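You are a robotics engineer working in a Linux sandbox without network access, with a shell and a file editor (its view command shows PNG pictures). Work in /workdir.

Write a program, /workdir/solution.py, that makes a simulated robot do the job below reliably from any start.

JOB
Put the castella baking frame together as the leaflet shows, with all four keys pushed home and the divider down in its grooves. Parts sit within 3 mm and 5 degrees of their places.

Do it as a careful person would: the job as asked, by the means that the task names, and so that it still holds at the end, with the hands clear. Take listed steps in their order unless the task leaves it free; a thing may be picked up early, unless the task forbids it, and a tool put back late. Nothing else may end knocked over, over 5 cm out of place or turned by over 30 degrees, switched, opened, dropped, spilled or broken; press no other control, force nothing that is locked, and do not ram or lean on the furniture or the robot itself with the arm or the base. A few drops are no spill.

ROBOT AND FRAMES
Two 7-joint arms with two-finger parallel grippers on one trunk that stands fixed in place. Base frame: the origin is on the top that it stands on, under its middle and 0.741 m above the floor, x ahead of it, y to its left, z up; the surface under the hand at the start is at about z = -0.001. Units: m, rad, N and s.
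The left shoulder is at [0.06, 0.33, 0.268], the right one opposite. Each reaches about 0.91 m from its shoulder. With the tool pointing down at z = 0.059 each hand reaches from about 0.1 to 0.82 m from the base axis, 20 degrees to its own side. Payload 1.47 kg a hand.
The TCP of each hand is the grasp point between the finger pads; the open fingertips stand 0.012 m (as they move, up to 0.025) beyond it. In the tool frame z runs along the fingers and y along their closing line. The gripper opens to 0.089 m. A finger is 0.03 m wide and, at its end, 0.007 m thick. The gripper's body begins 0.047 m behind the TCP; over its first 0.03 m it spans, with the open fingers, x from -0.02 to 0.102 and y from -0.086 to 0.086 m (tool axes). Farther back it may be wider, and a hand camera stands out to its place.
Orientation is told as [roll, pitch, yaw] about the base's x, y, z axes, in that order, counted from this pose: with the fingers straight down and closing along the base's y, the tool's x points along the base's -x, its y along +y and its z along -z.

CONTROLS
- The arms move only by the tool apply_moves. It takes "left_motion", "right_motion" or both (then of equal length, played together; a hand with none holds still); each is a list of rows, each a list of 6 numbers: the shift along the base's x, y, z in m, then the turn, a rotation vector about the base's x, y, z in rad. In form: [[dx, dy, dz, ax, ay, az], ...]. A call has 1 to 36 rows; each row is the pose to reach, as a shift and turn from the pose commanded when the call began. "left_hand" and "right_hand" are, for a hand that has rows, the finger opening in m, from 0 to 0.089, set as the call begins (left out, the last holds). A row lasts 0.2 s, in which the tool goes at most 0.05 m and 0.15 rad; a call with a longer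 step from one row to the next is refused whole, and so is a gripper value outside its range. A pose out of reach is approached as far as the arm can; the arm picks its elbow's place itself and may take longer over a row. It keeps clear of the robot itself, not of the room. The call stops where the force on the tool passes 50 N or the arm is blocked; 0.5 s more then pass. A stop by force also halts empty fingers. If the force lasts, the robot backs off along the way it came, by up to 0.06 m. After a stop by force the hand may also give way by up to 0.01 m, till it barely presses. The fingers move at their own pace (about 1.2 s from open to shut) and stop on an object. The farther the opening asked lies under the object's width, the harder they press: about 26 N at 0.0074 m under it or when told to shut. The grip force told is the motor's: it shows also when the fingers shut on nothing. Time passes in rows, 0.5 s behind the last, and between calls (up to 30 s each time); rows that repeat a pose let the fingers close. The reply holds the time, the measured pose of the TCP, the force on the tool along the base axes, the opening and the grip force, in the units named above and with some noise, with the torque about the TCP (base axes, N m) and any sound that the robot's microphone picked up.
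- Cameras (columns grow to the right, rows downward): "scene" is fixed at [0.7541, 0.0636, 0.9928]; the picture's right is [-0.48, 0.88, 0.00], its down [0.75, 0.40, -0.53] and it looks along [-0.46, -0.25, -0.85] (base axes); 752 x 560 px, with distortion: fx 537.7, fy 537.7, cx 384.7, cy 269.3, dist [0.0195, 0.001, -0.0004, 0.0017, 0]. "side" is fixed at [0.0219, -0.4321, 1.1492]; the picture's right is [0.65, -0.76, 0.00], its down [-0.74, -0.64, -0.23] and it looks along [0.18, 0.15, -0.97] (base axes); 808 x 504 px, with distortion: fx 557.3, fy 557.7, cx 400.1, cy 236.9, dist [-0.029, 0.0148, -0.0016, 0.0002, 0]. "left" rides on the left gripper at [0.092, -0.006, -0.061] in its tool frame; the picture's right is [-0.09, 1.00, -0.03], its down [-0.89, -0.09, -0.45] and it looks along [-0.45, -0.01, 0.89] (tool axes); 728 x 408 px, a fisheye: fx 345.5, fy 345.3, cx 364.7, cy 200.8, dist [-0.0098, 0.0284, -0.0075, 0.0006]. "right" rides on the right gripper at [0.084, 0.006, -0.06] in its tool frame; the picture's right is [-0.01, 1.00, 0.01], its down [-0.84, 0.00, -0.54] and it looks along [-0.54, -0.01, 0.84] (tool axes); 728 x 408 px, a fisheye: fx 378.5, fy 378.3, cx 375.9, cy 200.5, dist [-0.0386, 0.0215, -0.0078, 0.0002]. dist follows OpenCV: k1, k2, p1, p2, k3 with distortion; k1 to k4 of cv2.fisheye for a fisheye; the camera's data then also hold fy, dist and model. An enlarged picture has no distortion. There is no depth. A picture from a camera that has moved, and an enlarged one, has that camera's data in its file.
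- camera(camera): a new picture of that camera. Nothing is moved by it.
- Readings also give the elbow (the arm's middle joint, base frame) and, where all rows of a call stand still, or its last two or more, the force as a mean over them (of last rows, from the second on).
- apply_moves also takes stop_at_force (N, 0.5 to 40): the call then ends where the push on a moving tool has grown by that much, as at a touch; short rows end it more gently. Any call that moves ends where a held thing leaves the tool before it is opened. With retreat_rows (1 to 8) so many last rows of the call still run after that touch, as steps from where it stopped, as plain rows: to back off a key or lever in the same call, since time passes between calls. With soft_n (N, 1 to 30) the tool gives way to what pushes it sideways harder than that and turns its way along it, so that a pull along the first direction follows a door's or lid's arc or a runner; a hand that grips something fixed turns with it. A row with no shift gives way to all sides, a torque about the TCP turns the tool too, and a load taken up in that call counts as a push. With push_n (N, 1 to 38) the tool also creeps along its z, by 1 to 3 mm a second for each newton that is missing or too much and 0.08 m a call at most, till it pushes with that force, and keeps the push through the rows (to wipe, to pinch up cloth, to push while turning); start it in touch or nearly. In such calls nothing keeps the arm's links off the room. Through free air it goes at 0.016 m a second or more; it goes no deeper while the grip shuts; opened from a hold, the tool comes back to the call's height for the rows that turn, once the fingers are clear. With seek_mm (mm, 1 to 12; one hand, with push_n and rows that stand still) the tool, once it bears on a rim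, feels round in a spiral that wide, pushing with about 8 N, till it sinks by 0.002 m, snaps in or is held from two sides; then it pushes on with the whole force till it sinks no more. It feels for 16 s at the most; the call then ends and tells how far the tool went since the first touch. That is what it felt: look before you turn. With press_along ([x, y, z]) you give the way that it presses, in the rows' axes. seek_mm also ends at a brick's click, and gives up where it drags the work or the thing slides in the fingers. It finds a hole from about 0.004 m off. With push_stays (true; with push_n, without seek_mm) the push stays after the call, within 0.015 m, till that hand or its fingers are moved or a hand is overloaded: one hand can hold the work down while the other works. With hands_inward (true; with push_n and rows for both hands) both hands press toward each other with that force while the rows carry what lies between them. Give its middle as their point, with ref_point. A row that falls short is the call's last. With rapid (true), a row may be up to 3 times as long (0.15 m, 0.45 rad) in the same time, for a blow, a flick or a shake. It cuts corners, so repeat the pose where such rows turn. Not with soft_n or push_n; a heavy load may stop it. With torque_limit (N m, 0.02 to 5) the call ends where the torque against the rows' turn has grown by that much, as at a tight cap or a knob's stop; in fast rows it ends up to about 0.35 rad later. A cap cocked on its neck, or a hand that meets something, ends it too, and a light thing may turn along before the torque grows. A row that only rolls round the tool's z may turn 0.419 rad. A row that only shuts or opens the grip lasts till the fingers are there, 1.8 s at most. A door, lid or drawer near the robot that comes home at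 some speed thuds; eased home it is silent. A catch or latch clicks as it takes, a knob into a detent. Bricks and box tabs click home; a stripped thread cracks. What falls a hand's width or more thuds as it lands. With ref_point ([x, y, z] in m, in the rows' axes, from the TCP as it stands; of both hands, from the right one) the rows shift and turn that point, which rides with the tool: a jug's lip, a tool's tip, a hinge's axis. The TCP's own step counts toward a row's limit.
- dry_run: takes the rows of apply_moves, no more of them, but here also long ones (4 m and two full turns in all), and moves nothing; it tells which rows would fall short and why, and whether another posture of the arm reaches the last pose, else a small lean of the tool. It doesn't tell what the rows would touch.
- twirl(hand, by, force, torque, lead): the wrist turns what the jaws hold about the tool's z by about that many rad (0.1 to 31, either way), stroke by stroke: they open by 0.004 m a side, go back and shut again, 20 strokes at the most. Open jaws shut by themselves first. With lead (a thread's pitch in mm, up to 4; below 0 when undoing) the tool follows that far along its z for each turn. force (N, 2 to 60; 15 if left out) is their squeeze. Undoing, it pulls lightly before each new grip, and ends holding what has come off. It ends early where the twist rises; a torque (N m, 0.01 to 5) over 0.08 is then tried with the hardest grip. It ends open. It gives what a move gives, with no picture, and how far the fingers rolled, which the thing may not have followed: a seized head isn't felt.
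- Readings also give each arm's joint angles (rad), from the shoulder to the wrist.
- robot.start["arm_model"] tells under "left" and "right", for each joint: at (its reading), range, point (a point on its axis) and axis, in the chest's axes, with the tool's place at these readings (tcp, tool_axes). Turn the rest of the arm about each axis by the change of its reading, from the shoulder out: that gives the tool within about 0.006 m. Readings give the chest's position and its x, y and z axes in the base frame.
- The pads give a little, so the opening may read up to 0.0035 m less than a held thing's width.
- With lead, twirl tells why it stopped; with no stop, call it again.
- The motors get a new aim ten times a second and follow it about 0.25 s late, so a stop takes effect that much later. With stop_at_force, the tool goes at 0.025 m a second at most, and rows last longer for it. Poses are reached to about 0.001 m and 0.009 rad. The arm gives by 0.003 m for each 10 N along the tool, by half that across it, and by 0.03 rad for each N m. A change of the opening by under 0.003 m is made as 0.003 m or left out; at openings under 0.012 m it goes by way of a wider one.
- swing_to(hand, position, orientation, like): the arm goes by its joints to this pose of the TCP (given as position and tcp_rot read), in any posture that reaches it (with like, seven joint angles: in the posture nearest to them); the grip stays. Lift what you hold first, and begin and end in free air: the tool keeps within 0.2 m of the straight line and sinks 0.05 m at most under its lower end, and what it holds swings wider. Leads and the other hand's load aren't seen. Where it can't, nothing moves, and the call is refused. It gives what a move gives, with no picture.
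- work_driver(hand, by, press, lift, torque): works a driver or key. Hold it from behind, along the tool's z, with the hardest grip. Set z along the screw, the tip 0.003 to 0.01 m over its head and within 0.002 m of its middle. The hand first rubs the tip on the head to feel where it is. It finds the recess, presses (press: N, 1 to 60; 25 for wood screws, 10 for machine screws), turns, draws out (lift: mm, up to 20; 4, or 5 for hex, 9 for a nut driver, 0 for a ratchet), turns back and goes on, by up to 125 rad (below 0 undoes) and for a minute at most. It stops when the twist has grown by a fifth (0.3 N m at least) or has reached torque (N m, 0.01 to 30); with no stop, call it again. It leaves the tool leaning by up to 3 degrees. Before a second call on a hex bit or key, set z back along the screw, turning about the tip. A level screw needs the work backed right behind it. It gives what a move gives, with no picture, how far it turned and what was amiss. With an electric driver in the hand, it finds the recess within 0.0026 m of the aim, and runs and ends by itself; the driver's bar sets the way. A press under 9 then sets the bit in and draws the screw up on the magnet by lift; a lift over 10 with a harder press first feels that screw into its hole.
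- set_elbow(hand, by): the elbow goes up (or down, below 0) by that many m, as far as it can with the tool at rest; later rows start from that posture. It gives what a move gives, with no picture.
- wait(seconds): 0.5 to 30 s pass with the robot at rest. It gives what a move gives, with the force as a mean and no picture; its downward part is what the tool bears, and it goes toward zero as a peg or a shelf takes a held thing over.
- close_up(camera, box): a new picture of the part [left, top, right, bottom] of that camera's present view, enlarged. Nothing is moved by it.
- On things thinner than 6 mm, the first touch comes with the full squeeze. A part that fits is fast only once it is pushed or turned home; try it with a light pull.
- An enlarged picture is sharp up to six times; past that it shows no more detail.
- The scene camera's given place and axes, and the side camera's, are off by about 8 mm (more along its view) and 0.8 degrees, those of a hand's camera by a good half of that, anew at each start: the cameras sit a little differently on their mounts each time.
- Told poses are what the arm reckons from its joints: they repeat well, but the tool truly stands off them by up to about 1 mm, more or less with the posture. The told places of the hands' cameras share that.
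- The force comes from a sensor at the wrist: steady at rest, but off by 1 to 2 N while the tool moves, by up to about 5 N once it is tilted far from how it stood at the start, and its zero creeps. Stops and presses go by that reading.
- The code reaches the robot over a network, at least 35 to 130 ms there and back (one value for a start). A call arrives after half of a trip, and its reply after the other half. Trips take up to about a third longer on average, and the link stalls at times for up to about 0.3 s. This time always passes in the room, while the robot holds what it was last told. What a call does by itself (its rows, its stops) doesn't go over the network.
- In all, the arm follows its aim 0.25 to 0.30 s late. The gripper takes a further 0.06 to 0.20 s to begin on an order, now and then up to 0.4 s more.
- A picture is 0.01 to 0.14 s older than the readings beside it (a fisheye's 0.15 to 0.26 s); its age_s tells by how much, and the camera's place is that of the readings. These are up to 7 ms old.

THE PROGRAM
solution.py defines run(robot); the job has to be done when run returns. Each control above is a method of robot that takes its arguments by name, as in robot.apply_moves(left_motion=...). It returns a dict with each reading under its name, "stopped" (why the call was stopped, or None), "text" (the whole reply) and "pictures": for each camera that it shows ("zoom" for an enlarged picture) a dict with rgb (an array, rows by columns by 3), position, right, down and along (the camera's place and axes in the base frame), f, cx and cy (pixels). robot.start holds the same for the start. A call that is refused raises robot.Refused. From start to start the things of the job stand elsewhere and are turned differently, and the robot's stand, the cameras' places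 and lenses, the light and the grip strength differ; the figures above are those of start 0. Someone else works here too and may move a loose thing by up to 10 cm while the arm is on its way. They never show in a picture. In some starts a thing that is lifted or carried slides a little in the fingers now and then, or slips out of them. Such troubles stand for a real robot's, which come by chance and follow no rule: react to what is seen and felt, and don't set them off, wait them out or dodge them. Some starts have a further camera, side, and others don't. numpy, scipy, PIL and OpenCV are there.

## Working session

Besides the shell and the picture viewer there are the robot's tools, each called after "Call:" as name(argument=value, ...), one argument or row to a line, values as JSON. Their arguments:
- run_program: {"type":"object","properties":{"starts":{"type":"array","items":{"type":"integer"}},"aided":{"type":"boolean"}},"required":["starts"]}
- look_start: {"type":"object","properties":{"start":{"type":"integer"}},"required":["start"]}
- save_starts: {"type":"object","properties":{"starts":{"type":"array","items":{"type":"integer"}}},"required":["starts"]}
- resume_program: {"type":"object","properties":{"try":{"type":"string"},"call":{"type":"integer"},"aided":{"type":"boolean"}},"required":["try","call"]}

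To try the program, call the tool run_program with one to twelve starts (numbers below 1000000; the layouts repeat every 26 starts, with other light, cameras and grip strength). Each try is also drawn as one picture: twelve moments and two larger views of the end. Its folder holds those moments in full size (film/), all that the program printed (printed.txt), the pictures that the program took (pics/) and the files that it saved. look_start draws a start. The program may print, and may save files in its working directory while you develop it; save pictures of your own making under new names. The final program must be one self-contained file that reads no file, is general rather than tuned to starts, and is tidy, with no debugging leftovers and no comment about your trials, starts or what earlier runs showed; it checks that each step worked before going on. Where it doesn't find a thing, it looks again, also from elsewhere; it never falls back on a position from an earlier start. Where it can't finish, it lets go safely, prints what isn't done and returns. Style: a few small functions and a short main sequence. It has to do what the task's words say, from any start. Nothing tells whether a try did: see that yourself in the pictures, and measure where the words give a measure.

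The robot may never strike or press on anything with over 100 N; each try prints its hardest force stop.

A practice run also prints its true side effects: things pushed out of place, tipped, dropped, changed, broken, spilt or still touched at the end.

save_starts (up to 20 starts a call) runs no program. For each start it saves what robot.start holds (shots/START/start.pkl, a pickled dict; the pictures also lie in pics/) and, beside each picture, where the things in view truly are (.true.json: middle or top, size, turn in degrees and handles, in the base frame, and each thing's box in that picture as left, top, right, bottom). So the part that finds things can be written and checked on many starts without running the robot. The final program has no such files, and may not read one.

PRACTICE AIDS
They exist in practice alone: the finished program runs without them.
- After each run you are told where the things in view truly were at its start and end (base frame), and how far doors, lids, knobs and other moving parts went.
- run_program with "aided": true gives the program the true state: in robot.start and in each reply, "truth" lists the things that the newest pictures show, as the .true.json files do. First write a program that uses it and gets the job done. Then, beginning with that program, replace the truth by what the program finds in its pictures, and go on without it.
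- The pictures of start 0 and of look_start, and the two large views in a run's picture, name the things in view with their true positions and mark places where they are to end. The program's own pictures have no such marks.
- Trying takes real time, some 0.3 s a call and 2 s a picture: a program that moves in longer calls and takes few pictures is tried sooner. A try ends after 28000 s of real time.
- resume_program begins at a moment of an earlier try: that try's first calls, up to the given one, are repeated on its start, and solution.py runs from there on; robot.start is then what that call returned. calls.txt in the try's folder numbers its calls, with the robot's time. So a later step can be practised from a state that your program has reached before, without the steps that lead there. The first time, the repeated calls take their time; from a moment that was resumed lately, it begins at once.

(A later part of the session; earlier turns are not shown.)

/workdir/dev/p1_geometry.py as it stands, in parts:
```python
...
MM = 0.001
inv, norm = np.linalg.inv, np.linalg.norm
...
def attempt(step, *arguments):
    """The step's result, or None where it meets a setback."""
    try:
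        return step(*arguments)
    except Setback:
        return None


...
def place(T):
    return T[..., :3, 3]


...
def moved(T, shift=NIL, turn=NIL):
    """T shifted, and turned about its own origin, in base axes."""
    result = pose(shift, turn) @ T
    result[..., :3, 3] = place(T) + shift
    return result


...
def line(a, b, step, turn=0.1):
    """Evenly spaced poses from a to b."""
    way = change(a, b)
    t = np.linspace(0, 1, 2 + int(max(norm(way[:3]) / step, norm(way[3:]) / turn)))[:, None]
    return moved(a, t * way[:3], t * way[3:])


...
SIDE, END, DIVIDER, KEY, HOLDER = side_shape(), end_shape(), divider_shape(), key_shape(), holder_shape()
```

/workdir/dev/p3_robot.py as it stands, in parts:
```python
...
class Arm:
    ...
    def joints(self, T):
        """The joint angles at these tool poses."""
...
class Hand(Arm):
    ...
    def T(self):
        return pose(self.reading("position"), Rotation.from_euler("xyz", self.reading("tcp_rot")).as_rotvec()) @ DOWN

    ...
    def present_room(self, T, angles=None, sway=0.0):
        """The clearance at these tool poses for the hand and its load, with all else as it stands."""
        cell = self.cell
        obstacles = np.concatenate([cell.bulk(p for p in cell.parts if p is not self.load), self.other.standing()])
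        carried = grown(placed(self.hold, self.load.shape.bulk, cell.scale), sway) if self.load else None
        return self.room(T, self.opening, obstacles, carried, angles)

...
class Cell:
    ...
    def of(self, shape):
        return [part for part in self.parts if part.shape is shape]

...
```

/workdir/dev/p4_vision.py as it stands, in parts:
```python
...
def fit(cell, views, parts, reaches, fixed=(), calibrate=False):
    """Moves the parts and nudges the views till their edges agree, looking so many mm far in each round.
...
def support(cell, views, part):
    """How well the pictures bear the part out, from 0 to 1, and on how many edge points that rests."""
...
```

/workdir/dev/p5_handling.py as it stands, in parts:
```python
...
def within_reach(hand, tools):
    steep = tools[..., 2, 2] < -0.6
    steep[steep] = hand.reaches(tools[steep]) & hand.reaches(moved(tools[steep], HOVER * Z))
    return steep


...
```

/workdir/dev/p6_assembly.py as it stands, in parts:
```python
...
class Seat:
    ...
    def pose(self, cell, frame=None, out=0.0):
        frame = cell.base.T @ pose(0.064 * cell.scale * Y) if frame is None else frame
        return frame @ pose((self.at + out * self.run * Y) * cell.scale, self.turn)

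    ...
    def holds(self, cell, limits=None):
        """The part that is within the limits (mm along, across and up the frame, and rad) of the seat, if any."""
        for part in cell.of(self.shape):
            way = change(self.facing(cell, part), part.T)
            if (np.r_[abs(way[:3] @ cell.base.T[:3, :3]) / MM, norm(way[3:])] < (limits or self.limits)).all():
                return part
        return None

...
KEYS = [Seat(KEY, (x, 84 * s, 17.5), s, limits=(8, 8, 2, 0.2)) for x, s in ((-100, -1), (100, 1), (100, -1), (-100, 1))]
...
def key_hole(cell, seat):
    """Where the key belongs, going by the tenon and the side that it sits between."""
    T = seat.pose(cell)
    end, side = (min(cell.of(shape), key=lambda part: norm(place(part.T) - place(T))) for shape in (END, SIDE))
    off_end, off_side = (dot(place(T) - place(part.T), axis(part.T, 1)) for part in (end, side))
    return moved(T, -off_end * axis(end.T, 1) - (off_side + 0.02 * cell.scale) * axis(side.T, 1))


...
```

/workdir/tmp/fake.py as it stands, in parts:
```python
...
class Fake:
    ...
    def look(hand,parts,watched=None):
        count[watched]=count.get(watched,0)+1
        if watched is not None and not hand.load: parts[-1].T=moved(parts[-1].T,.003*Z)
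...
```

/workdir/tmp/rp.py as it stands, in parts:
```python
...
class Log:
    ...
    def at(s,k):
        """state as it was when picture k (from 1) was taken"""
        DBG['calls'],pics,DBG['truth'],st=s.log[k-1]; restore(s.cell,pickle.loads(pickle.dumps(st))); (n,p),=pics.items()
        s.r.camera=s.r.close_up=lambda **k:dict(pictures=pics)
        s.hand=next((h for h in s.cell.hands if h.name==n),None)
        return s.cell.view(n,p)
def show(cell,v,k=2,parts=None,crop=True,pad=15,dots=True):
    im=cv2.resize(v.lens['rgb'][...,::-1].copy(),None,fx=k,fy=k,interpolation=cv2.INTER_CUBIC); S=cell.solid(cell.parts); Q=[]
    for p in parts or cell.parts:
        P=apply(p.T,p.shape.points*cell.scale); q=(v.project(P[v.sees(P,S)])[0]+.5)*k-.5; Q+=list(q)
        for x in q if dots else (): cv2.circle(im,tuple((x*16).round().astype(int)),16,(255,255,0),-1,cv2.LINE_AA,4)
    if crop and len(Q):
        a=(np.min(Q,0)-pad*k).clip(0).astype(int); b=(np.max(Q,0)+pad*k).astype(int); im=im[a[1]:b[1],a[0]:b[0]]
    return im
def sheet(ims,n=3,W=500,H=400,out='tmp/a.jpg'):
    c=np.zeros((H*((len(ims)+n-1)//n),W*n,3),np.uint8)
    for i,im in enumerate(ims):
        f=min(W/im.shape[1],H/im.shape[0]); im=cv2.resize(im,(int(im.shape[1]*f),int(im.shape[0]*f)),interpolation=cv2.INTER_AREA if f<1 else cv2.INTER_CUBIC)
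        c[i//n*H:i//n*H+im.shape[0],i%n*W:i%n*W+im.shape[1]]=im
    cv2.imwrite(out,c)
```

```bash
cd /workdir && grep -v "relocate" runs/016_start1/notes.txt | grep -n "" | sed -n '/lift key/,$p' | cut -d: -f2- | grep -v "long side moved\|short end moved" | cut -c1-170 | head -120
```

```text
#185 lift key left 1.37 0.0313 [0.   0.   0.05] [ 0.  0. -1.]
#188 look left 1 pic 41 view [0. 0. 0. 0. 0. 0.]
#188      key moved [-0.   0.1  0.   0.   0.   4.1] sup 0.96/81 err [-0.7 -0.5  1.2 -0.6  0. ]
#191 grip key 0.0133 0.0133 [0.  0.2 0.1]
#193 look left 1 pic 42 view [0. 0. 0. 0. 0. 0.]
#193      key moved [ -0.3   1.8  -3.3 -11.4 -12.8   1.2] sup 0.95/90 err [-0.4  2.4 -1.4  0.3  0. ]
#199 look left 2 pic 44 view [-0.38  0.23 -0.16 -0.25  0.66  0.6 ]
#199      key moved [ 2.2 -0.6  2.7  4.   8.3  0.2] sup 0.91/153 err [ 0.3 -0.3  1.2 -0.4  1. ]
#199 aim True [-1.86  0.84 -2.69 -4.   -8.28 -0.7 ]
#203 pushed [ 0.22 -0.34  0.09  1.22 -0.85  3.36] [-2.3  1.8  6.8]
#207 look left 2 pic 46 view [ 0.17  0.01 -0.   -0.17 -0.23 -0.1 ]
#207      key moved [ 0.2  0.6 -1.3 16.4 -0.4 -4.4] sup 1.00/103 err [ 0.2  0.2 -0.1 -0.6  0. ]
#207 seated [ 0.14  0.87 -1.25 17.59 -1.28 -0.25]
#207 lift key left 1.37 0.0313 [0.   0.   0.05] [ 0.  0. -1.]
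#210 look left 1 pic 47 view [0. 0. 0. 0. 0. 0.]
#210      key moved [ -1.4   1.5   0.    0.    0.  -89.8] sup 0.56/71 err [-1.8  1.5  1.2 -3.4  4. ]
#210 SETBACK insert_keys lift take_up take look
Setback: a key is not where it was.
#232 look left 10 pic 57 view [-0.   -0.02 -0.05 -0.04  0.16  0.1 ]
#232      key holder moved [0. 0. 0. 0. 0. 0.] sup 0.92/716 err None
#232      divider moved [0. 0. 0. 0. 0. 0.] sup 0.85/829 err [-0.7  0.   0.6  0.   0. ]
#232      key moved [0. 0. 0. 0. 0. 0.] sup 0.91/422 err [-0.4 -0.1  1.2  4.   0. ]
#232      key moved [0. 0. 0. 0. 0. 0.] sup 0.86/505 err [-1.1 -0.3  1.2  5.3  0. ]
#232      key moved [0. 0. 0. 0. 0. 0.] sup 0.84/379 err [-0.6  0.1  1.2  1.4  0. ]
#232      key moved [0. 0. 0. 0. 0. 0.] sup 0.69/641 err [-1.4 -0.1  1.2 -2.   4. ]
#232 lift key left 1.37 0.0313 [0.   0.   0.05] [ 0.  0. -1.]
#235 look left 1 pic 58 view [0. 0. 0. 0. 0. 0.]
#235      key moved [ -0.    1.3   0.    0.    0.  -58.6] sup 0.64/68 err [-1.5  1.2  1.2 -5.4  4. ]
#238 grip key 0.0133 0.0133 [ 0.   0.4 -0.2]
#240 look left 1 pic 59 view [0. 0. 0. 0. 0. 0.]
#240      key moved [ 0.5 -2.5 -3.6 24.  -5.9  2.5] sup 0.94/80 err [ 0.4 -2.3 -1.9  0.5  1. ]
#247 look left 2 pic 61 view [-0.11 -0.    0.25  0.45 -0.33  0.69]
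#247      key moved [2.2 0.2 3.  3.1 5.6 4.3] sup 0.84/184 err [-0.7 -0.1  0.6 -0.   0. ]
#247 aim True [-2.21 -0.1  -2.95 -3.15 -5.63 -1.02]
#251 pushed [ 0.46 -0.57 -0.49  1.31 -1.8  -2.66] [-0.8  1.   3.4]
#255 look left 2 pic 63 view [-0.42 -0.32  0.28  0.75 -0.16  0.69]
#255      key moved [ -1.3  -0.   -0.7 -10.2  40.8   9.1] sup 0.91/125 err [-1.6 -0.8 -0.   1.   0. ]
#255 seated [-0.57 -0.46 -1.2  -8.89 38.96  7.39]
#255 lift key right 1.37 0.0313 [0.   0.   0.05] [ 0.  0. -1.]
#261 look right 1 pic 64 view [0. 0. 0. 0. 0. 0.]
#261      key moved [  0.4   0.3   0.    0.    0.  -81.5] sup 0.87/59 err [-0.7 -0.   1.2  0.6  0. ]
#264 grip key 0.0133 0.0133 [-0.7  0.  -0.7]
#266 look right 1 pic 65 view [0. 0. 0. 0. 0. 0.]
#266      key moved [ 1.  -2.2 -2.8 14.9  0.2 -0.6] sup 0.90/78 err [ 0.1 -2.7 -1.6 -0.3  0. ]
#273 look right 2 pic 67 view [ 0.27 -0.31  0.33 -0.63 -0.86  0.14]
#273      key moved [ -2.2  -0.2   2.2  -5.2 -20.4  -0.3] sup 0.90/147 err [ 0.2 -0.3  0.8 -0.5  1. ]
#273 aim True [ 3.91 -0.36 -2.23  5.24 20.41 -3.02]
#277 pushed [-0.05  0.59 -0.29  1.48  0.7   2.59] [-2.1 -1.2  4.2]
#281 look right 2 pic 69 view [-0.28 -0.6   0.17 -0.77  0.11 -0.59]
#281      key moved [ -0.7  -0.7  -1.3 -23.2   5.9   4.8] sup 0.94/132 err [-0.4 -0.4 -0.4 -0.2  0. ]
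#281 seated [  0.09  -0.7   -1.58 -21.72   6.63   6.17]
#281 lift key left 1.39 0.0313 [0.   0.   0.05] [ 0.  0. -1.]
#284 look left 1 pic 70 view [0. 0. 0. 0. 0. 0.]
#284      key moved [  0.6  -0.3   0.    0.    0.  -61.9] sup 0.97/59 err [ 0.2 -0.4  1.2  0.5  0. ]
#287 grip key 0.0133 0.0133 [-0.1  0.4 -0.4]
#289 look left 1 pic 71 view [0. 0. 0. 0. 0. 0.]
#289      key moved [ -0.9   2.2  -2.9 -14.6 -11.6  -0.7] sup 0.85/88 err [-0.8  1.9 -2.2  0.4  0. ]
#295 look left 2 pic 73 view [-0.22  0.19  0.03  0.34  0.3   0.42]
#295      key moved [ -2.4  -0.1   2.7   0.5 -21.1   2.6] sup 0.86/164 err [-0.7 -0.   0.3 -0.2  1. ]
#295 aim True [ 4.27  0.15 -2.72 -0.41 21.11  0.58]
#299 pushed [ 0.5  -0.72 -0.61  1.   -1.95  1.04] [-1.   1.2  3.5]
#303 look left 2 pic 75 view [ 0.48  0.2   0.18  0.56 -0.28 -0.17]
#303      key moved [ 0.9  0.4 -0.7  5.2  3.9 -2. ] sup 0.96/125 err [ 0.2  0.6 -0.2 -0.4  0. ]
#303 seated [ 0.2   0.02 -1.35  6.16  1.91  1.05]
#303 lift divider left 1.15 0.0275 [0.   0.   0.03] [ 0.  0. -1.]
#307 look left 1 pic 76 view [0. 0. 0. 0. 0. 0.]
#307      divider moved [-0.5 -0.1  0.   0.   0.   0.2] sup 0.85/128 err [-1.2 -0.1  0.6  0.   0. ]
#310 grip divider 0.0095 0.00949 [ 0.3  0.4 -0.1]
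#316 look left 2 pic 78 view [-0.2   0.39  0.4   0.49  0.2   0.87]
#316      divider moved [ 0.   0.2  0.2 -5.8  5.5  0. ] sup 0.78/187 err [-0.6  1.1  0.4 -0.5  0. ]
#316 aim True [-1.54 -0.16 -0.18  5.82 -5.56  2.65]
#320 pushed [ 0.92 -0.37  0.13 -0.96  2.33  1.44] [-0.1  1.4  5. ]
#324 look left 2 pic 80 view [-0.27  0.53  0.04  0.32  0.25  0.65]
#324      divider moved [-0.2  0.  -0.3 -4.2 -3.8 -3.8] sup 0.82/216 err [-1.3  0.7  0.4  0.3  0. ]
#324 seated [ 0.31  0.09 -0.13 -5.15 -1.48 -2.61]
#347 look left 10 pic 90 view [-0.02 -0.05 -0.11 -0.03  0.38  0.32]
#347      key holder moved [0. 0. 0. 0. 0. 0.] sup 0.94/716 err None
#347      divider moved [0. 0. 0. 0. 0. 0.] sup 0.82/641 err [-0.1  0.2  0.6  0.5  0. ]
#347      key moved [0. 0. 0. 0. 0. 0.] sup 0.87/457 err [-1.2  0.1  1.2  2.1  0. ]
#347      key moved [0. 0. 0. 0. 0. 0.] sup 0.86/416 err [-0.3 -0.2  1.2  0.6  0. ]
#347      key moved [0. 0. 0. 0. 0. 0.] sup 0.74/420 err [-0.5  0.1  1.2  1.1  0. ]
#347      key moved [0. 0. 0. 0. 0. 0.] sup 0.82/477 err [-1.   0.9  1.2 -0.5  0. ]
The frame is together.
```

View /workdir/runs/016_start3/film.png

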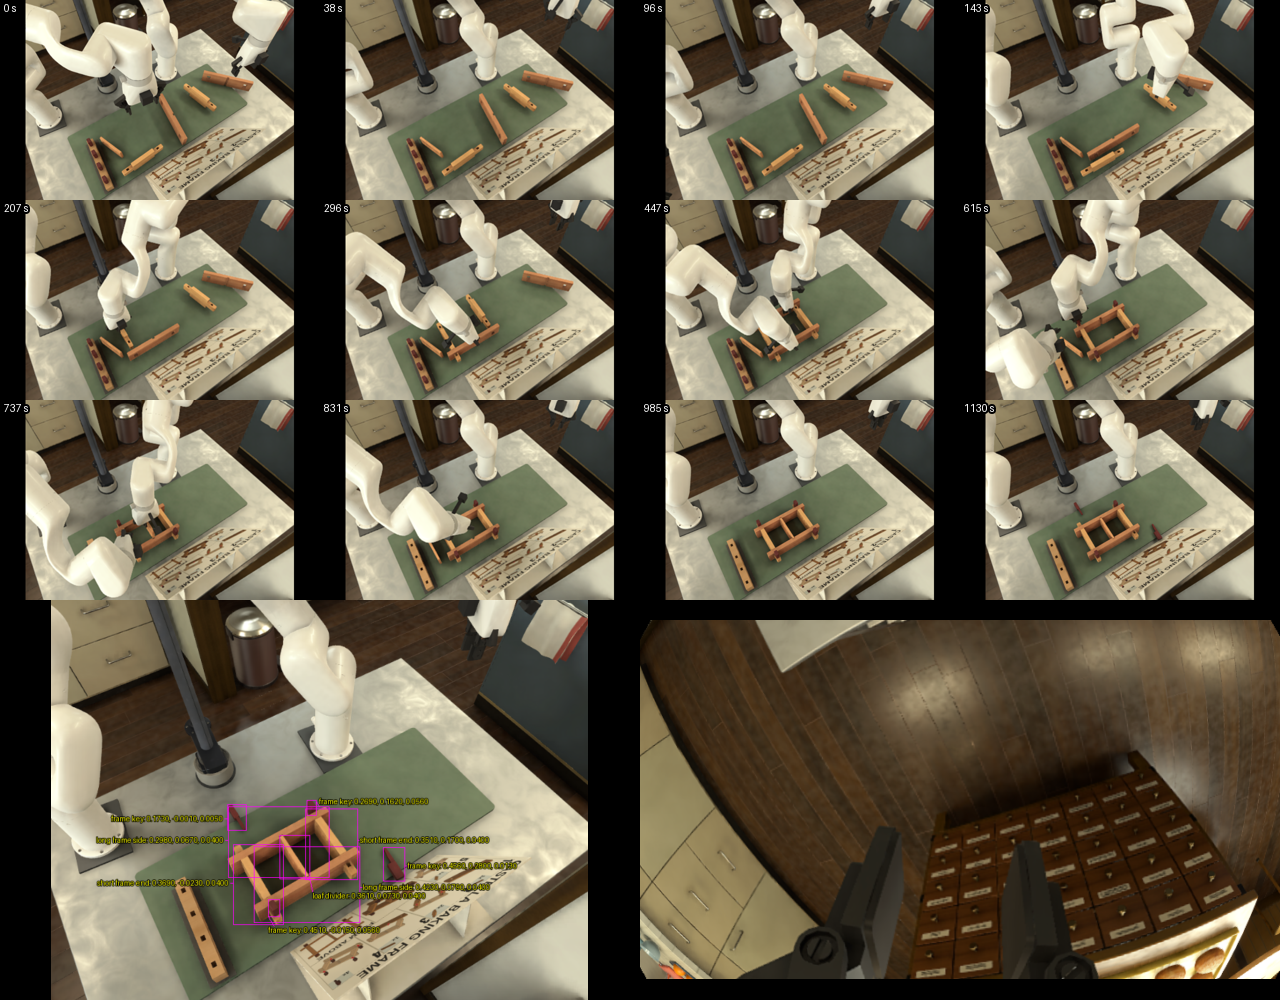

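```bash
cd /workdir && cat > tmp/n.sh <<'EOF'
#!/bin/bash
# n.sh run from to [exclude-regex]
awk -v a=$2 -v b=$3 '{ if ($1 ~ /^#/) n=substr($1,2)+0; if (n>=a && n<=b) print }' /workdir/runs/$1/notes.txt | grep -v -E "${4:-relocate}" | sed -E 's/ +/ /g; s/\[ /[/g; s/moved \[0. 0. 0. 0. 0. 0.\] //' | cut -c1-170
EOF
chmod +x tmp/n.sh; tmp/n.sh 016_start3 0 700 'relocate|moved|look|aim|grip|slid|site|found|pushed'
```

```text
#49 lift long side left 2.25 0.0355 [0.04 0. 0.03] [0. 0. -1.]
#66 lift short end left 1.62 0.0355 [0. 0. 0.03] [0. 0. -1.]
#72 STOP apply_moves stopped in row 5 (left hand): the held thing left the tool; the commanded pose is now the measured one
#72 SETBACK join carry set_down travel glide order check_load
Setback: a short end slipped out of the left hand.
#95 lift short end left 1.62 0.0355 [0. 0. 0.03] [0. 0. -1.]
#110 joint right 7.1 [0.02 0. 0.03] [0. 0. -1.] [0.01 0. 0.03] [-0.3 0. -0.96]
#135 lift short end left 1.95 0.0355 [-0.02 0. 0.03] [0. 0. -1.]
#150 joint left 7.14 [0.02 0. 0.03] [0. 0. -1.] [-0.01 0. 0.03] [0.3 0. -0.96]
#177 lift long side left 1.66 0.0355 [0. 0. 0.03] [0. 0. -1.]
#190 STOP apply_moves stopped in row 3 (left hand): the force on the tool changed by as much as was asked; the commanded pose now lies on the row's line, as far along as 
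#190 SETBACK join carry set_down
Setback: something is under the long side.
#196 STOP apply_moves stopped in row 4 (left hand): the force on the tool changed by as much as was asked; the commanded pose now lies on the row's line, as far along as 
#222 joint left 5.69 [-0.05 0. 0.03] [0. 0. -1.] [-0.01 0. 0.03] [0.3 0. -0.96]
#225 tips [-0.73 -1.11] [48.33 48.3 ]
#251 lift key left 1.39 0.0316 [0. 0. 0.05] [0. 0. -1.]
#274 seated [0.48 -0.25 -1.2 0.94 1.15 -5.37]
#274 lift key left 1.39 0.0316 [0. 0. 0.05] [0. 0. -1.]
#298 seated [-0.22 0.25 -1.14 -3.27 3.09 7.51]
#298 lift key left 1.4 0.0316 [0. 0. 0.05] [0. 0. -1.]
#322 seated [0.53 0.66 -1.31 6.38 -0.3 -5.15]
#322 lift key left 1.4 0.0316 [0. 0. 0.05] [0. 0. -1.]
#342 STOP apply_moves stopped in row 8 (left hand): the force on the tool changed by as much as was asked; the commanded pose now lies on the row's line, as far along as 
Setback: a key is not where it was.
#373 lift key left 2 0.0316 [0. 0. 0.05] [0. 0. -1.]
#396 seated [0.02 -1.38 -1.15 -24.77 -7.36 24.53]
#396 lift divider left 1.19 0.0277 [0. 0. 0.03] [0. 0. -1.]
#419 seated [0.47 -0.18 0.11 -12.38 -3.69 -2.9 ]
#444 lift divider left 1.17 0.0277 [0. 0. 0.03] [0. 0. -1.]
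#456 STOP apply_moves stopped in row 6 (left hand): the force on the tool changed by as much as was asked; the commanded pose now lies on the row's line, as far along as 
#458 joint left 5.69 [-0.05 0. 0.03] [0. 0. -1.] [-0.01 0. 0.03] [0.3 0. -0.96]
#487 lift key left 1.96 0.0316 [0. 0. 0.05] [0. 0. -1.]
#510 seated [0.13 0.15 -1.28 8.49 1.51 -10.54]
#510 lift divider left 1.21 0.0277 [0. 0. 0.03] [0. 0. -1.]
#533 seated [0.16 -0.26 0.12 -5.57 -2.1 -2.78]
#560 lift key left 1.96 0.0316 [0. 0. 0.05] [0. 0. -1.]
#584 seated [-0.21 0.68 -1.69 11.57 9.91 9.96]
#584 lift key left 1.41 0.0316 [0. 0. 0.05] [0. 0. -1.]
#593 SETBACK insert_keys lower_into travel route
Setback: the left hand has no clear way.
#625 lift key left 1.99 0.0316 [0. 0. 0.05] [0. 0. -1.]
#634 SETBACK insert_keys lower_into travel route
Setback: the left hand has no clear way.
Not in place: key, key.
```

```bash
cd /workdir && tmp/n.sh 016_start3 177 196; echo; tmp/n.sh 016_start3 322 376; echo;  tmp/n.sh 016_start3 444 444; tmp/n.sh 016_start3 560 565
```

```text
#177 look left 1 pic 45 view [0. 0. 0. 0. 0. 0.]
#177 long side moved [-0.3 -0.1 0. 0. 0. -1.6] sup 0.84/129 err [-0.7 0. -0.3 0.5 0. ]
#177 short end moved [-1.7 -0. 0. 0. 0. 0.5] sup 0.91/152 err [-0.9 0.2 -0.3 -0.2 0. ]
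#177 short end moved [0.7 0.5 0. 0. 0. 0.9] sup 0.91/167 err [-0.4 -0.2 -0.3 -0.2 0. ]
#177 lift long side left 1.66 0.0355 [0. 0. 0.03] [0. 0. -1.]
#180 look left 1 pic 46 view [0. 0. 0. 0. 0. 0.]
#180 long side moved [1.3 0.4 0. 0. 0. -1.6] sup 1.00/70 err [0.6 -0.1 -0.3 -0.3 0. ]
#183 grip long side 0.0177 0.0175 [-0.2 0.1 0.3]
#188 look left 1 pic 47 view [0. 0. 0. 0. 0. 0.]
#188 long side moved [0.3 0.3 -0.4 -2.8 2.1 0.8] sup 1.00/28 err [0.6 -0.2 -0.2 0.3 1. ]
#190 STOP apply_moves stopped in row 3 (left hand): the force on the tool changed by as much as was asked; the commanded pose now lies on the row's line, as far along as 
#190 SETBACK join carry set_down
Setback: something is under the long side.
#194 look left 1 pic 48 view [0. 0. 0. 0. 0. 0.]
#194 long side moved [0.4 -4.1 -3.8 -114.7 -10.6 -4.8] sup 0.75/31 err [0.3 -3.3 8.9 -0. 0. ]
#196 STOP apply_moves stopped in row 4 (left hand): the force on the tool changed by as much as was asked; the commanded pose now lies on the row's line, as far along as 

#322 look left 2 pic 80 view [0.42 0.15 0.04 0.35 -0.32 -0.26]
#322 long side moved [0.2 0.4 0. -0. 0. -0.5] sup 0.89/256 err [0.2 -0.8 -0.1 0.3 0. ]
#322 long side moved [0.6 0.2 0. 0. 0. -3. ] sup 0.96/188 err [0.7 -0.6 -0.3 0.3 0. ]
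#322 short end moved [0.9 0.6 0. 0. 0. -4.8] sup 0.93/195 err [0.7 -0.7 -0.3 -0.4 0. ]
#322 key moved [0.8 0.5 -2.3 10.8 -4.5 -11.1] sup 0.86/141 err [0.7 0. -0.5 -1. 0. ]
#322 short end moved [0.4 0. 0. 0. 0. 1. ] sup 0.95/106 err [0.6 -0.8 -0.3 0.5 0. ]
#322 seated [0.53 0.66 -1.31 6.38 -0.3 -5.15]
#322 lift key left 1.4 0.0316 [0. 0. 0.05] [0. 0. -1.]
#326 look left 1 pic 81 view [0. 0. 0. 0. 0. 0.]
#326 key moved [-0.5 0.8 0. 0. 0. 20.1] sup 0.91/59 err [-0.4 0.4 0.7 -1. 0. ]
#329 grip key 0.0135 0.0136 [-0.5 0.1 0.1]
#331 look left 1 pic 82 view [0. 0. 0. 0. 0. 0.]
#331 key moved [3.2 0.6 -3.1 -8.9 11.7 2.2] sup 0.91/74 err [2.5 1.1 -2.8 0.4 0. ]
#338 look left 2 pic 84 view [-0.08 0.07 0.24 1.1 0.19 -0.04]
#338 long side moved [-0.8 0.9 0. -0. 0. 3.2] sup 0.85/276 err [-0.6 0.2 -0.1 0.5 0. ]
#338 long side moved [-0.8 0.6 0. 0. 0. -0.2] sup 0.76/180 err [-0.1 -0. -0.3 0.3 0. ]
#338 short end moved [-1.5 0.5 0. 0. 0. 0. ] sup 0.88/186 err [-0.8 -0.2 -0.3 -0.4 0. ]
#338 key moved [-3.2 -0.5 2.8 -2.9 -22.3 35. ] sup 0.78/153 err [-0.9 1.2 0.4 2.5 1. ]
#338 short end moved [-1.5 1.1 0. 0. 0. -3.1] sup 0.82/141 err [-0.9 0.3 -0.3 0.3 0. ]
#338 aim True [3.74 1.82 -2.81 3.08 22.38 -35.13]
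#342 STOP apply_moves stopped in row 8 (left hand): the force on the tool changed by as much as was asked; the commanded pose now lies on the row's line, as far along as 
#342 pushed [0.11 -1.05 18.44 -1.84 -5.17 1.29] [-0.5 0. -0.3]
#346 look left 2 pic 86 view [-0.36 0.23 0.18 0.84 0.58 0.53]
#346 long side moved [0.1 0.4 0. -0. 0. 0.5] sup 0.86/270 err [-0.4 0.6 -0.1 0.5 0. ]
#346 long side moved [-0.1 0.5 0. 0. 0. 2.9] sup 0.78/212 err [-0.2 0.5 -0.3 0.4 0. ]
#346 short end moved [-0.2 0.2 0. 0. 0. -1.2] sup 0.90/190 err [-1. -0. -0.3 -0.4 0. ]
#346 key moved [-0.5 0.9 -1.1 3.4 -2.6 -5.8] sup 0.37/141 err [-0.1 -0.5 18.1 -1. 0. ]
#346 short end moved [-0.3 0.3 0. 0. 0. -5.9] sup 0.84/167 err [-1.2 0.6 -0.3 -0. 0. ]
#346 SETBACK insert_keys lower_into look
Setback: a key is not where it was.
#373 look left 10 pic 96 view [0.02 0.09 0.13 0.15 -0.48 0.35]
#373 long side sup 0.82/1121 err [0.4 -0.2 -0.1 0.4 0. ]
#373 long side sup 0.78/1001 err [0.6 -0.4 -0.3 0.4 0. ]
#373 key holder sup 0.87/597 err None
#373 short end sup 0.86/802 err [0.3 -0.5 -0.3 -0.4 0. ]
#373 divider sup 0.68/782 err [-0.2 0.1 -0.3 -0.1 0. ]
#373 key sup 0.74/464 err [0.3 -0.6 0.8 1.6 0. ]
#373 key sup 0.52/405 err [-0.9 -0. 4.7 2.9 0. ]
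#373 key sup 0.70/441 err [-0.3 -0. 0.8 -1.2 0. ]
#373 key sup 0.74/468 err [0.9 -0.8 0.8 -0.7 0. ]
#373 short end sup 0.84/752 err [0. -0. -0.3 0. 0. ]
#373 found divider [0.36 -0.1 0.04] [0. 0. 1.] 0.782
#373 found key [0.29 -0.03 0.05] [0. 0. 1.] 0.744
#373 lift key left 2 0.0316 [0. 0. 0.05] [0. 0. -1.]
#376 look left 1 pic 97 view [0. 0. 0. 0. 0. 0.]
#376 key moved [0.5 0.7 0. 0. 0. -17.8] sup 0.85/57 err [0.4 0.4 -1.3 0.2 0. ]

#444 look left 10 pic 117 view [-0.07 0.17 0.19 0.28 -0.17 -0.05]
#444 long side sup 0.78/1228 err [-0.2 -0.2 -0.1 -0.4 0. ]
#444 long side sup 0.76/1227 err [-0.1 0.1 -0.3 -0.4 0. ]
#444 key holder sup 0.84/719 err None
#444 short end sup 0.84/1064 err [-0.2 -0.1 -0.3 -0.4 0. ]
#444 key sup 0.69/477 err [0. -0.2 0.8 2.8 0. ]
#444 key sup 0.69/427 err [0.3 -0.2 0.8 -1.5 0. ]
#444 key sup 0.64/499 err [0.6 -1.1 0.8 0.1 0. ]
#444 short end sup 0.81/911 err [-0.4 -0.6 -0.3 -0.4 0. ]
#444 divider moved [0. 0. 0. 0. 0. -0.] sup 0.74/903 err [-0.6 0. -0.2 0.4 0. ]
#444 key sup 0.69/510 err [0.6 -0.5 0.8 -0.7 0. ]
#444 found key [0.27 0.16 0.05] [0. 0. 1.] 0.701
#444 lift divider left 1.17 0.0277 [0. 0. 0.03] [0. 0. -1.]
#560 look left 10 pic 144 view [-0.13 0.13 0.17 0.01 0.29 -0.04]
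#560 long side sup 0.76/975 err [-0.4 -0.3 -0.1 0.4 0. ]
#560 long side sup 0.74/906 err [-0.2 -0.7 -0.3 -0.4 0. ]
#560 key holder sup 0.86/749 err None
#560 short end sup 0.83/802 err [-0. -0.7 -0.3 0.1 0. ]
#560 key sup 0.64/366 err [-0.1 -0.9 0.8 0.3 0. ]
#560 key sup 0.67/374 err [-0.1 -0.7 0.8 -2.6 0. ]
#560 short end sup 0.80/773 err [0.5 -0.1 -0.3 0.3 0. ]
#560 divider moved [0. 0. 0. 0. -0. -0.] sup 0.74/656 err [-0.2 -0.4 -0.2 0.2 0. ]
#560 key sup 0.72/431 err [0.6 0.1 0.8 179.7 0. ]
#560 key sup 0.75/421 err [0.1 -0.5 0.8 -1.6 0. ]
#560 found key [0.43 0.18 0.05] [0. 0. 1.] 0.703
#560 found key [0.45 -0.02 0.05] [0. 0. 1.] 0.655
#560 lift key left 1.96 0.0316 [0. 0. 0.05] [0. 0. -1.]
#564 look left 1 pic 145 view [0. 0. 0. 0. 0. 0.]
#564 key moved [-0.2 0.4 0. 0. 0. 49.9] sup 0.84/54 err [-0. 0.2 -1.3 179.1 0. ]
```

```bash
cd /workdir && cat > tmp/k1.py <<'EOF'
from rp import *
L=Log('016_start3'); ims=[]
ks=[k+1 for k,e in enumerate(L.log) if 420<e[0]<=444]
vs=[L.at(k) for k in ks]; L.at(ks[-1]+1); c=L.cell
keys=c.of(KEY)
for p in keys: p.resting=False
fit(c,vs,c.parts,(3,2,2,1,1))
for p in keys: print(support(c,vs,p),[round(support(c,[v],p)[0],2) for v in vs], (p.T[2,3]-c.level)/c.scale/MM)
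for v in vs[:8]:
    for p in keys[:2]:
        if support(c,[v],p)[1]>10: ims.append(show(c,v,7,[p],pad=6))
sheet(ims[:12],6,270,330)
EOF
python tmp/k1.py
```

```text
(np.float64(0.7421682065934873), np.float64(408.0)) [np.float64(0.68), np.float64(0.78), np.float64(0.89), np.float64(0.91), np.float64(0.0), np.float64(0.6), np.float64(0.91), np.float64(0.0), np.float64(0.78), np.float64(0.29)] 50.781590662394706
(np.float64(0.6970245301223102), np.float64(379.0)) [np.float64(0.0), np.float64(0.71), np.float64(0.74), np.float64(0.82), np.float64(0.0), np.float64(0.53), np.float64(0.85), np.float64(0.09), np.float64(0.86), np.float64(0.28)] 51.321879306761055
(np.float64(0.7362684670608363), np.float64(437.0)) [np.float64(0.0), np.float64(0.56), np.float64(0.78), np.float64(0.8), np.float64(0.0), np.float64(0.89), np.float64(0.73), np.float64(0.9), np.float64(0.94), np.float64(0.31)] 51.36917082607868
(np.float64(0.7210910298514238), np.float64(429.0)) [np.float64(0.87), np.float64(0.98), np.float64(0.63), np.float64(0.79), np.float64(0.0), np.float64(0.32), np.float64(0.77), np.float64(0.71), np.float64(0.95), np.float64(0.32)] 50.67335472437086
```

View /workdir/tmp/a.jpg

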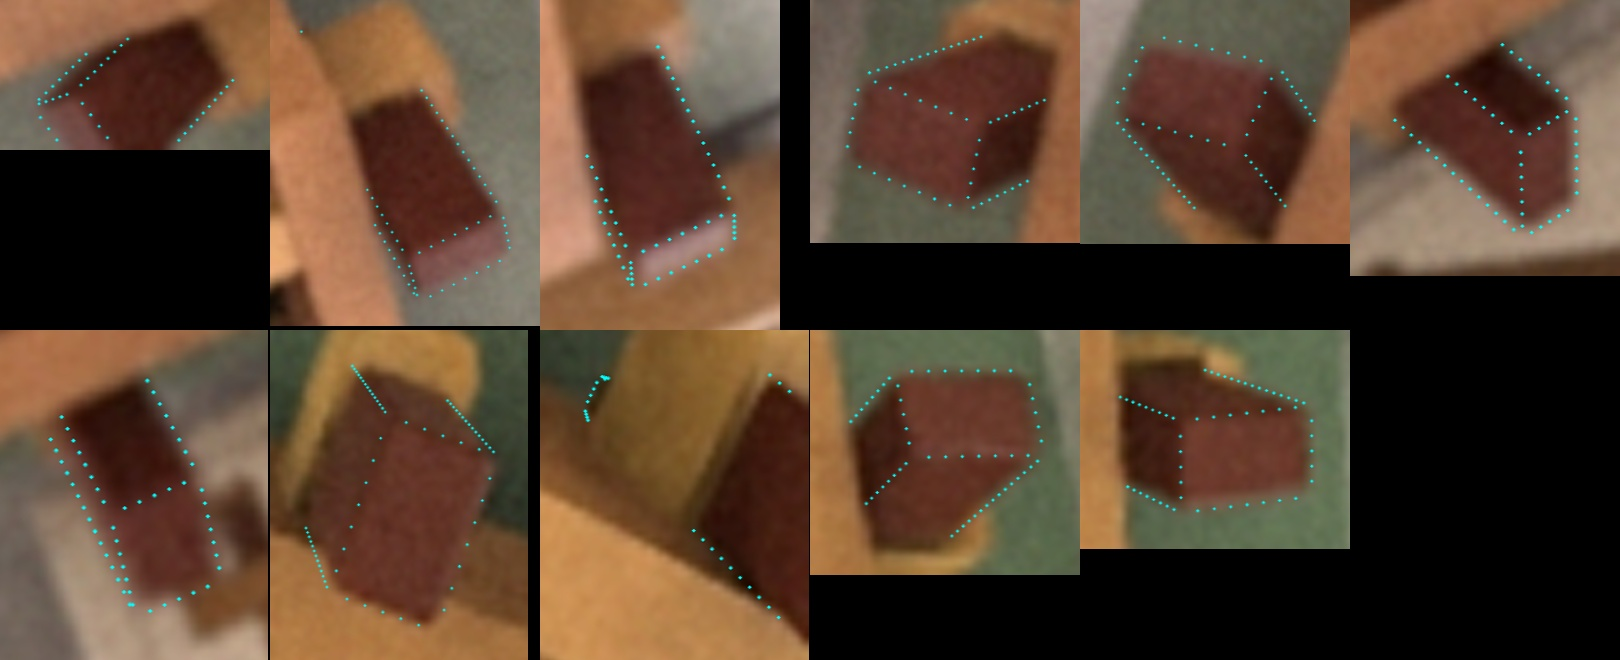

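```bash
cd /workdir && tmp/n.sh 016_start3 584 600 'xxx'; tmp/n.sh 016_start3 625 644 'moved'
```

```text
#584 relocate long side [0.86 0.86 0.26]
#584 relocate long side [0.89 0.89 0.38]
#584 relocate short end [0.92 0.92 0.38]
#584 relocate short end [0.83 0.83 0.28]
#584 relocate key [0.77 0.65 0.76 0.34]
#584 look left 2 pic 150 view [0.12 -0.07 -0.05 0.43 -0.03 0.23]
#584 long side moved [0.1 -0.1 0. -0. 0. -0.1] sup 0.88/213 err [1.2 -0.3 -0.1 0.4 0. ]
#584 long side moved [-0.1 0.1 0. 0. 0. -1.4] sup 0.91/250 err [-0.1 0. -0.3 0.2 0. ]
#584 short end moved [-0. -0.4 0. 0. 0. 1.4] sup 0.95/169 err [0.3 -1.1 -0.3 0.1 0. ]
#584 short end moved [-0.2 0.1 0. 0. 0. -1.2] sup 0.84/201 err [0.6 -0.6 -0.3 0.4 0. ]
#584 key moved [-0.5 0.6 -0.8 10.2 6.4 9.6] sup 0.79/154 err [-0. -0.2 -0.9 0.8 0. ]
#584 seated [-0.21 0.68 -1.69 11.57 9.91 9.96]
#584 lift key left 1.41 0.0316 [0. 0. 0.05] [0. 0. -1.]
#588 relocate key [0.87 0.85 0.15 0.34]
#588 look left 1 pic 151 view [0. 0. 0. 0. 0. 0.]
#588 key moved [0.6 0.3 0. 0. 0. 9.6] sup 0.98/42 err [1.2 -0.6 0.8 180.2 0. ]
#591 grip key 0.0135 0.0136 [0. -0.6 0.6]
#593 relocate key [0.61 0.8 0.81]
#593 look left 1 pic 152 view [0. 0. 0. 0. 0. 0.]
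#593 key moved [-3.2 -0.6 -3.5 -41.6 -29.9 3140.6] sup 0.95/112 err [-2.2 -1. -3.4 0.1 1. ]
#593 SETBACK insert_keys lower_into travel route
Setback: the left hand has no clear way.
#597 relocate key [0.86 0.69 0.84]
#597 look left 1 pic 153 view [0. 0. 0. 0. 0. 0.]
#597 key moved [0. -0.1 -0.3 -3. -4. 0.7] sup 0.92/91 err [-2.1 -0.9 -2.8 0.3 0. ]
#625 relocate long side [0.8 0.8 0.3]
#625 relocate long side [0.75 0.75 0.3 ]
#625 relocate key holder [0.83 0.83 0.57]
#625 relocate short end [0.84 0.84 0.31]
#625 relocate short end [0.8 0.79 0.34]
#625 relocate divider [0.73 0.71 0.45]
#625 relocate key [0.06 0.03 -0.12 -0.14]
#625 relocate key [0.69 0.62 0.62 0.09]
#625 relocate key [0.68 0.71 0.72 0.25]
#625 relocate key [0.66 0.62 0.61 0.23]
#625 look left 10 pic 163 view [-0.11 0.14 0.16 0.09 0.24 0.12]
#625 found key [0.43 0.18 0.05] [0. 0. 1.] 0.767
#625 lift key left 1.99 0.0316 [0. 0. 0.05] [0. 0. -1.]
#629 relocate key [0.77 0.75 0.76 0.55]
#629 look left 1 pic 164 view [0. 0. 0. 0. 0. 0.]
#632 grip key 0.0135 0.0136 [-0.3 -1.2 0.5]
#634 relocate key [0.83 0.76 0.71 0.49]
#634 look left 1 pic 165 view [0. 0. 0. 0. 0. 0.]
#634 SETBACK insert_keys lower_into travel route
Setback: the left hand has no clear way.
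#638 relocate key [0.87 0.57 0.89 0.66]
#638 look left 1 pic 166 view [0. 0. 0. 0. 0. 0.]
Not in place: key, key.
```

```bash
cd /workdir && cat > tmp/k2.py <<'EOF'
from rp import *
L=Log('016_start3')
for k in (152,165):
    v=L.at(k); c=L.cell; h=L.hand
    look(h,[]); key=h.load
    print('room now',h.present_room(line(h.aim,moved(h.aim,.05*Z),.01))/MM)
    for seat in KEYS:
        if not seat.holds(c):
            g=moved(key_hole(c,seat)@pose(2*MM*X),.072*c.scale*Z)@inv(h.hold)
            print(place(g),h.joints(g),h.present_room(line(g,moved(g,.05*Z),.01))/MM,within_reach(h,g[None]),attempt(h.route,g) is not None)
EOF
python tmp/k2.py
```

```text
#593     relocate key [0.61 0.8  0.75]
#593 look left 1 pic 0 view [0. 0. 0. 0. 0. 0.]
#593      key moved [   -2.9    -0.6    -3.2    35.5    28.1 -3139.4] sup 0.94/92 err [-1.9 -1.  -3.1  0.3  1. ]
room now [ 1.32  6.53 14.85 23.18 30.   30.   30.  ]
[0.43 0.18 0.18] [ 0.41 -0.17 -0.    2.39 -0.04  0.91 -2.62] [-10.69  -1.4    8.6   18.6   28.6   30.  ] [ True] False
[ 0.29 -0.03  0.18] [ 0.99 -0.08 -0.    2.28  0.04  0.93  1.05] [11.26 21.26 30.   30.   30.   30.  ] [ True] True
#634     relocate key [0.83 0.76 0.73]
#634 look left 1 pic 0 view [0. 0. 0. 0. 0. 0.]
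#634      key moved [ -1.5  -0.6  -0.6  10.8 -15.4  -0.9] sup 0.97/45 err [-2.4 -0.9 -2.4  0.2  0. ]
room now [-9.56 -9.56 -7.71  0.62  8.95 17.28 25.62]
[0.44 0.18 0.18] [ 0.37 -0.14 -0.    2.34  0.02  0.95  0.46] [-10.77  -1.4    8.6   18.6   28.6   30.  ] [ True] False
[ 0.28 -0.03  0.18] [ 1.03 -0.09 -0.    2.29 -0.02  0.94 -2.01] [11.26 19.59 27.92 30.   30.   30.   30.  ] [ True] True
```

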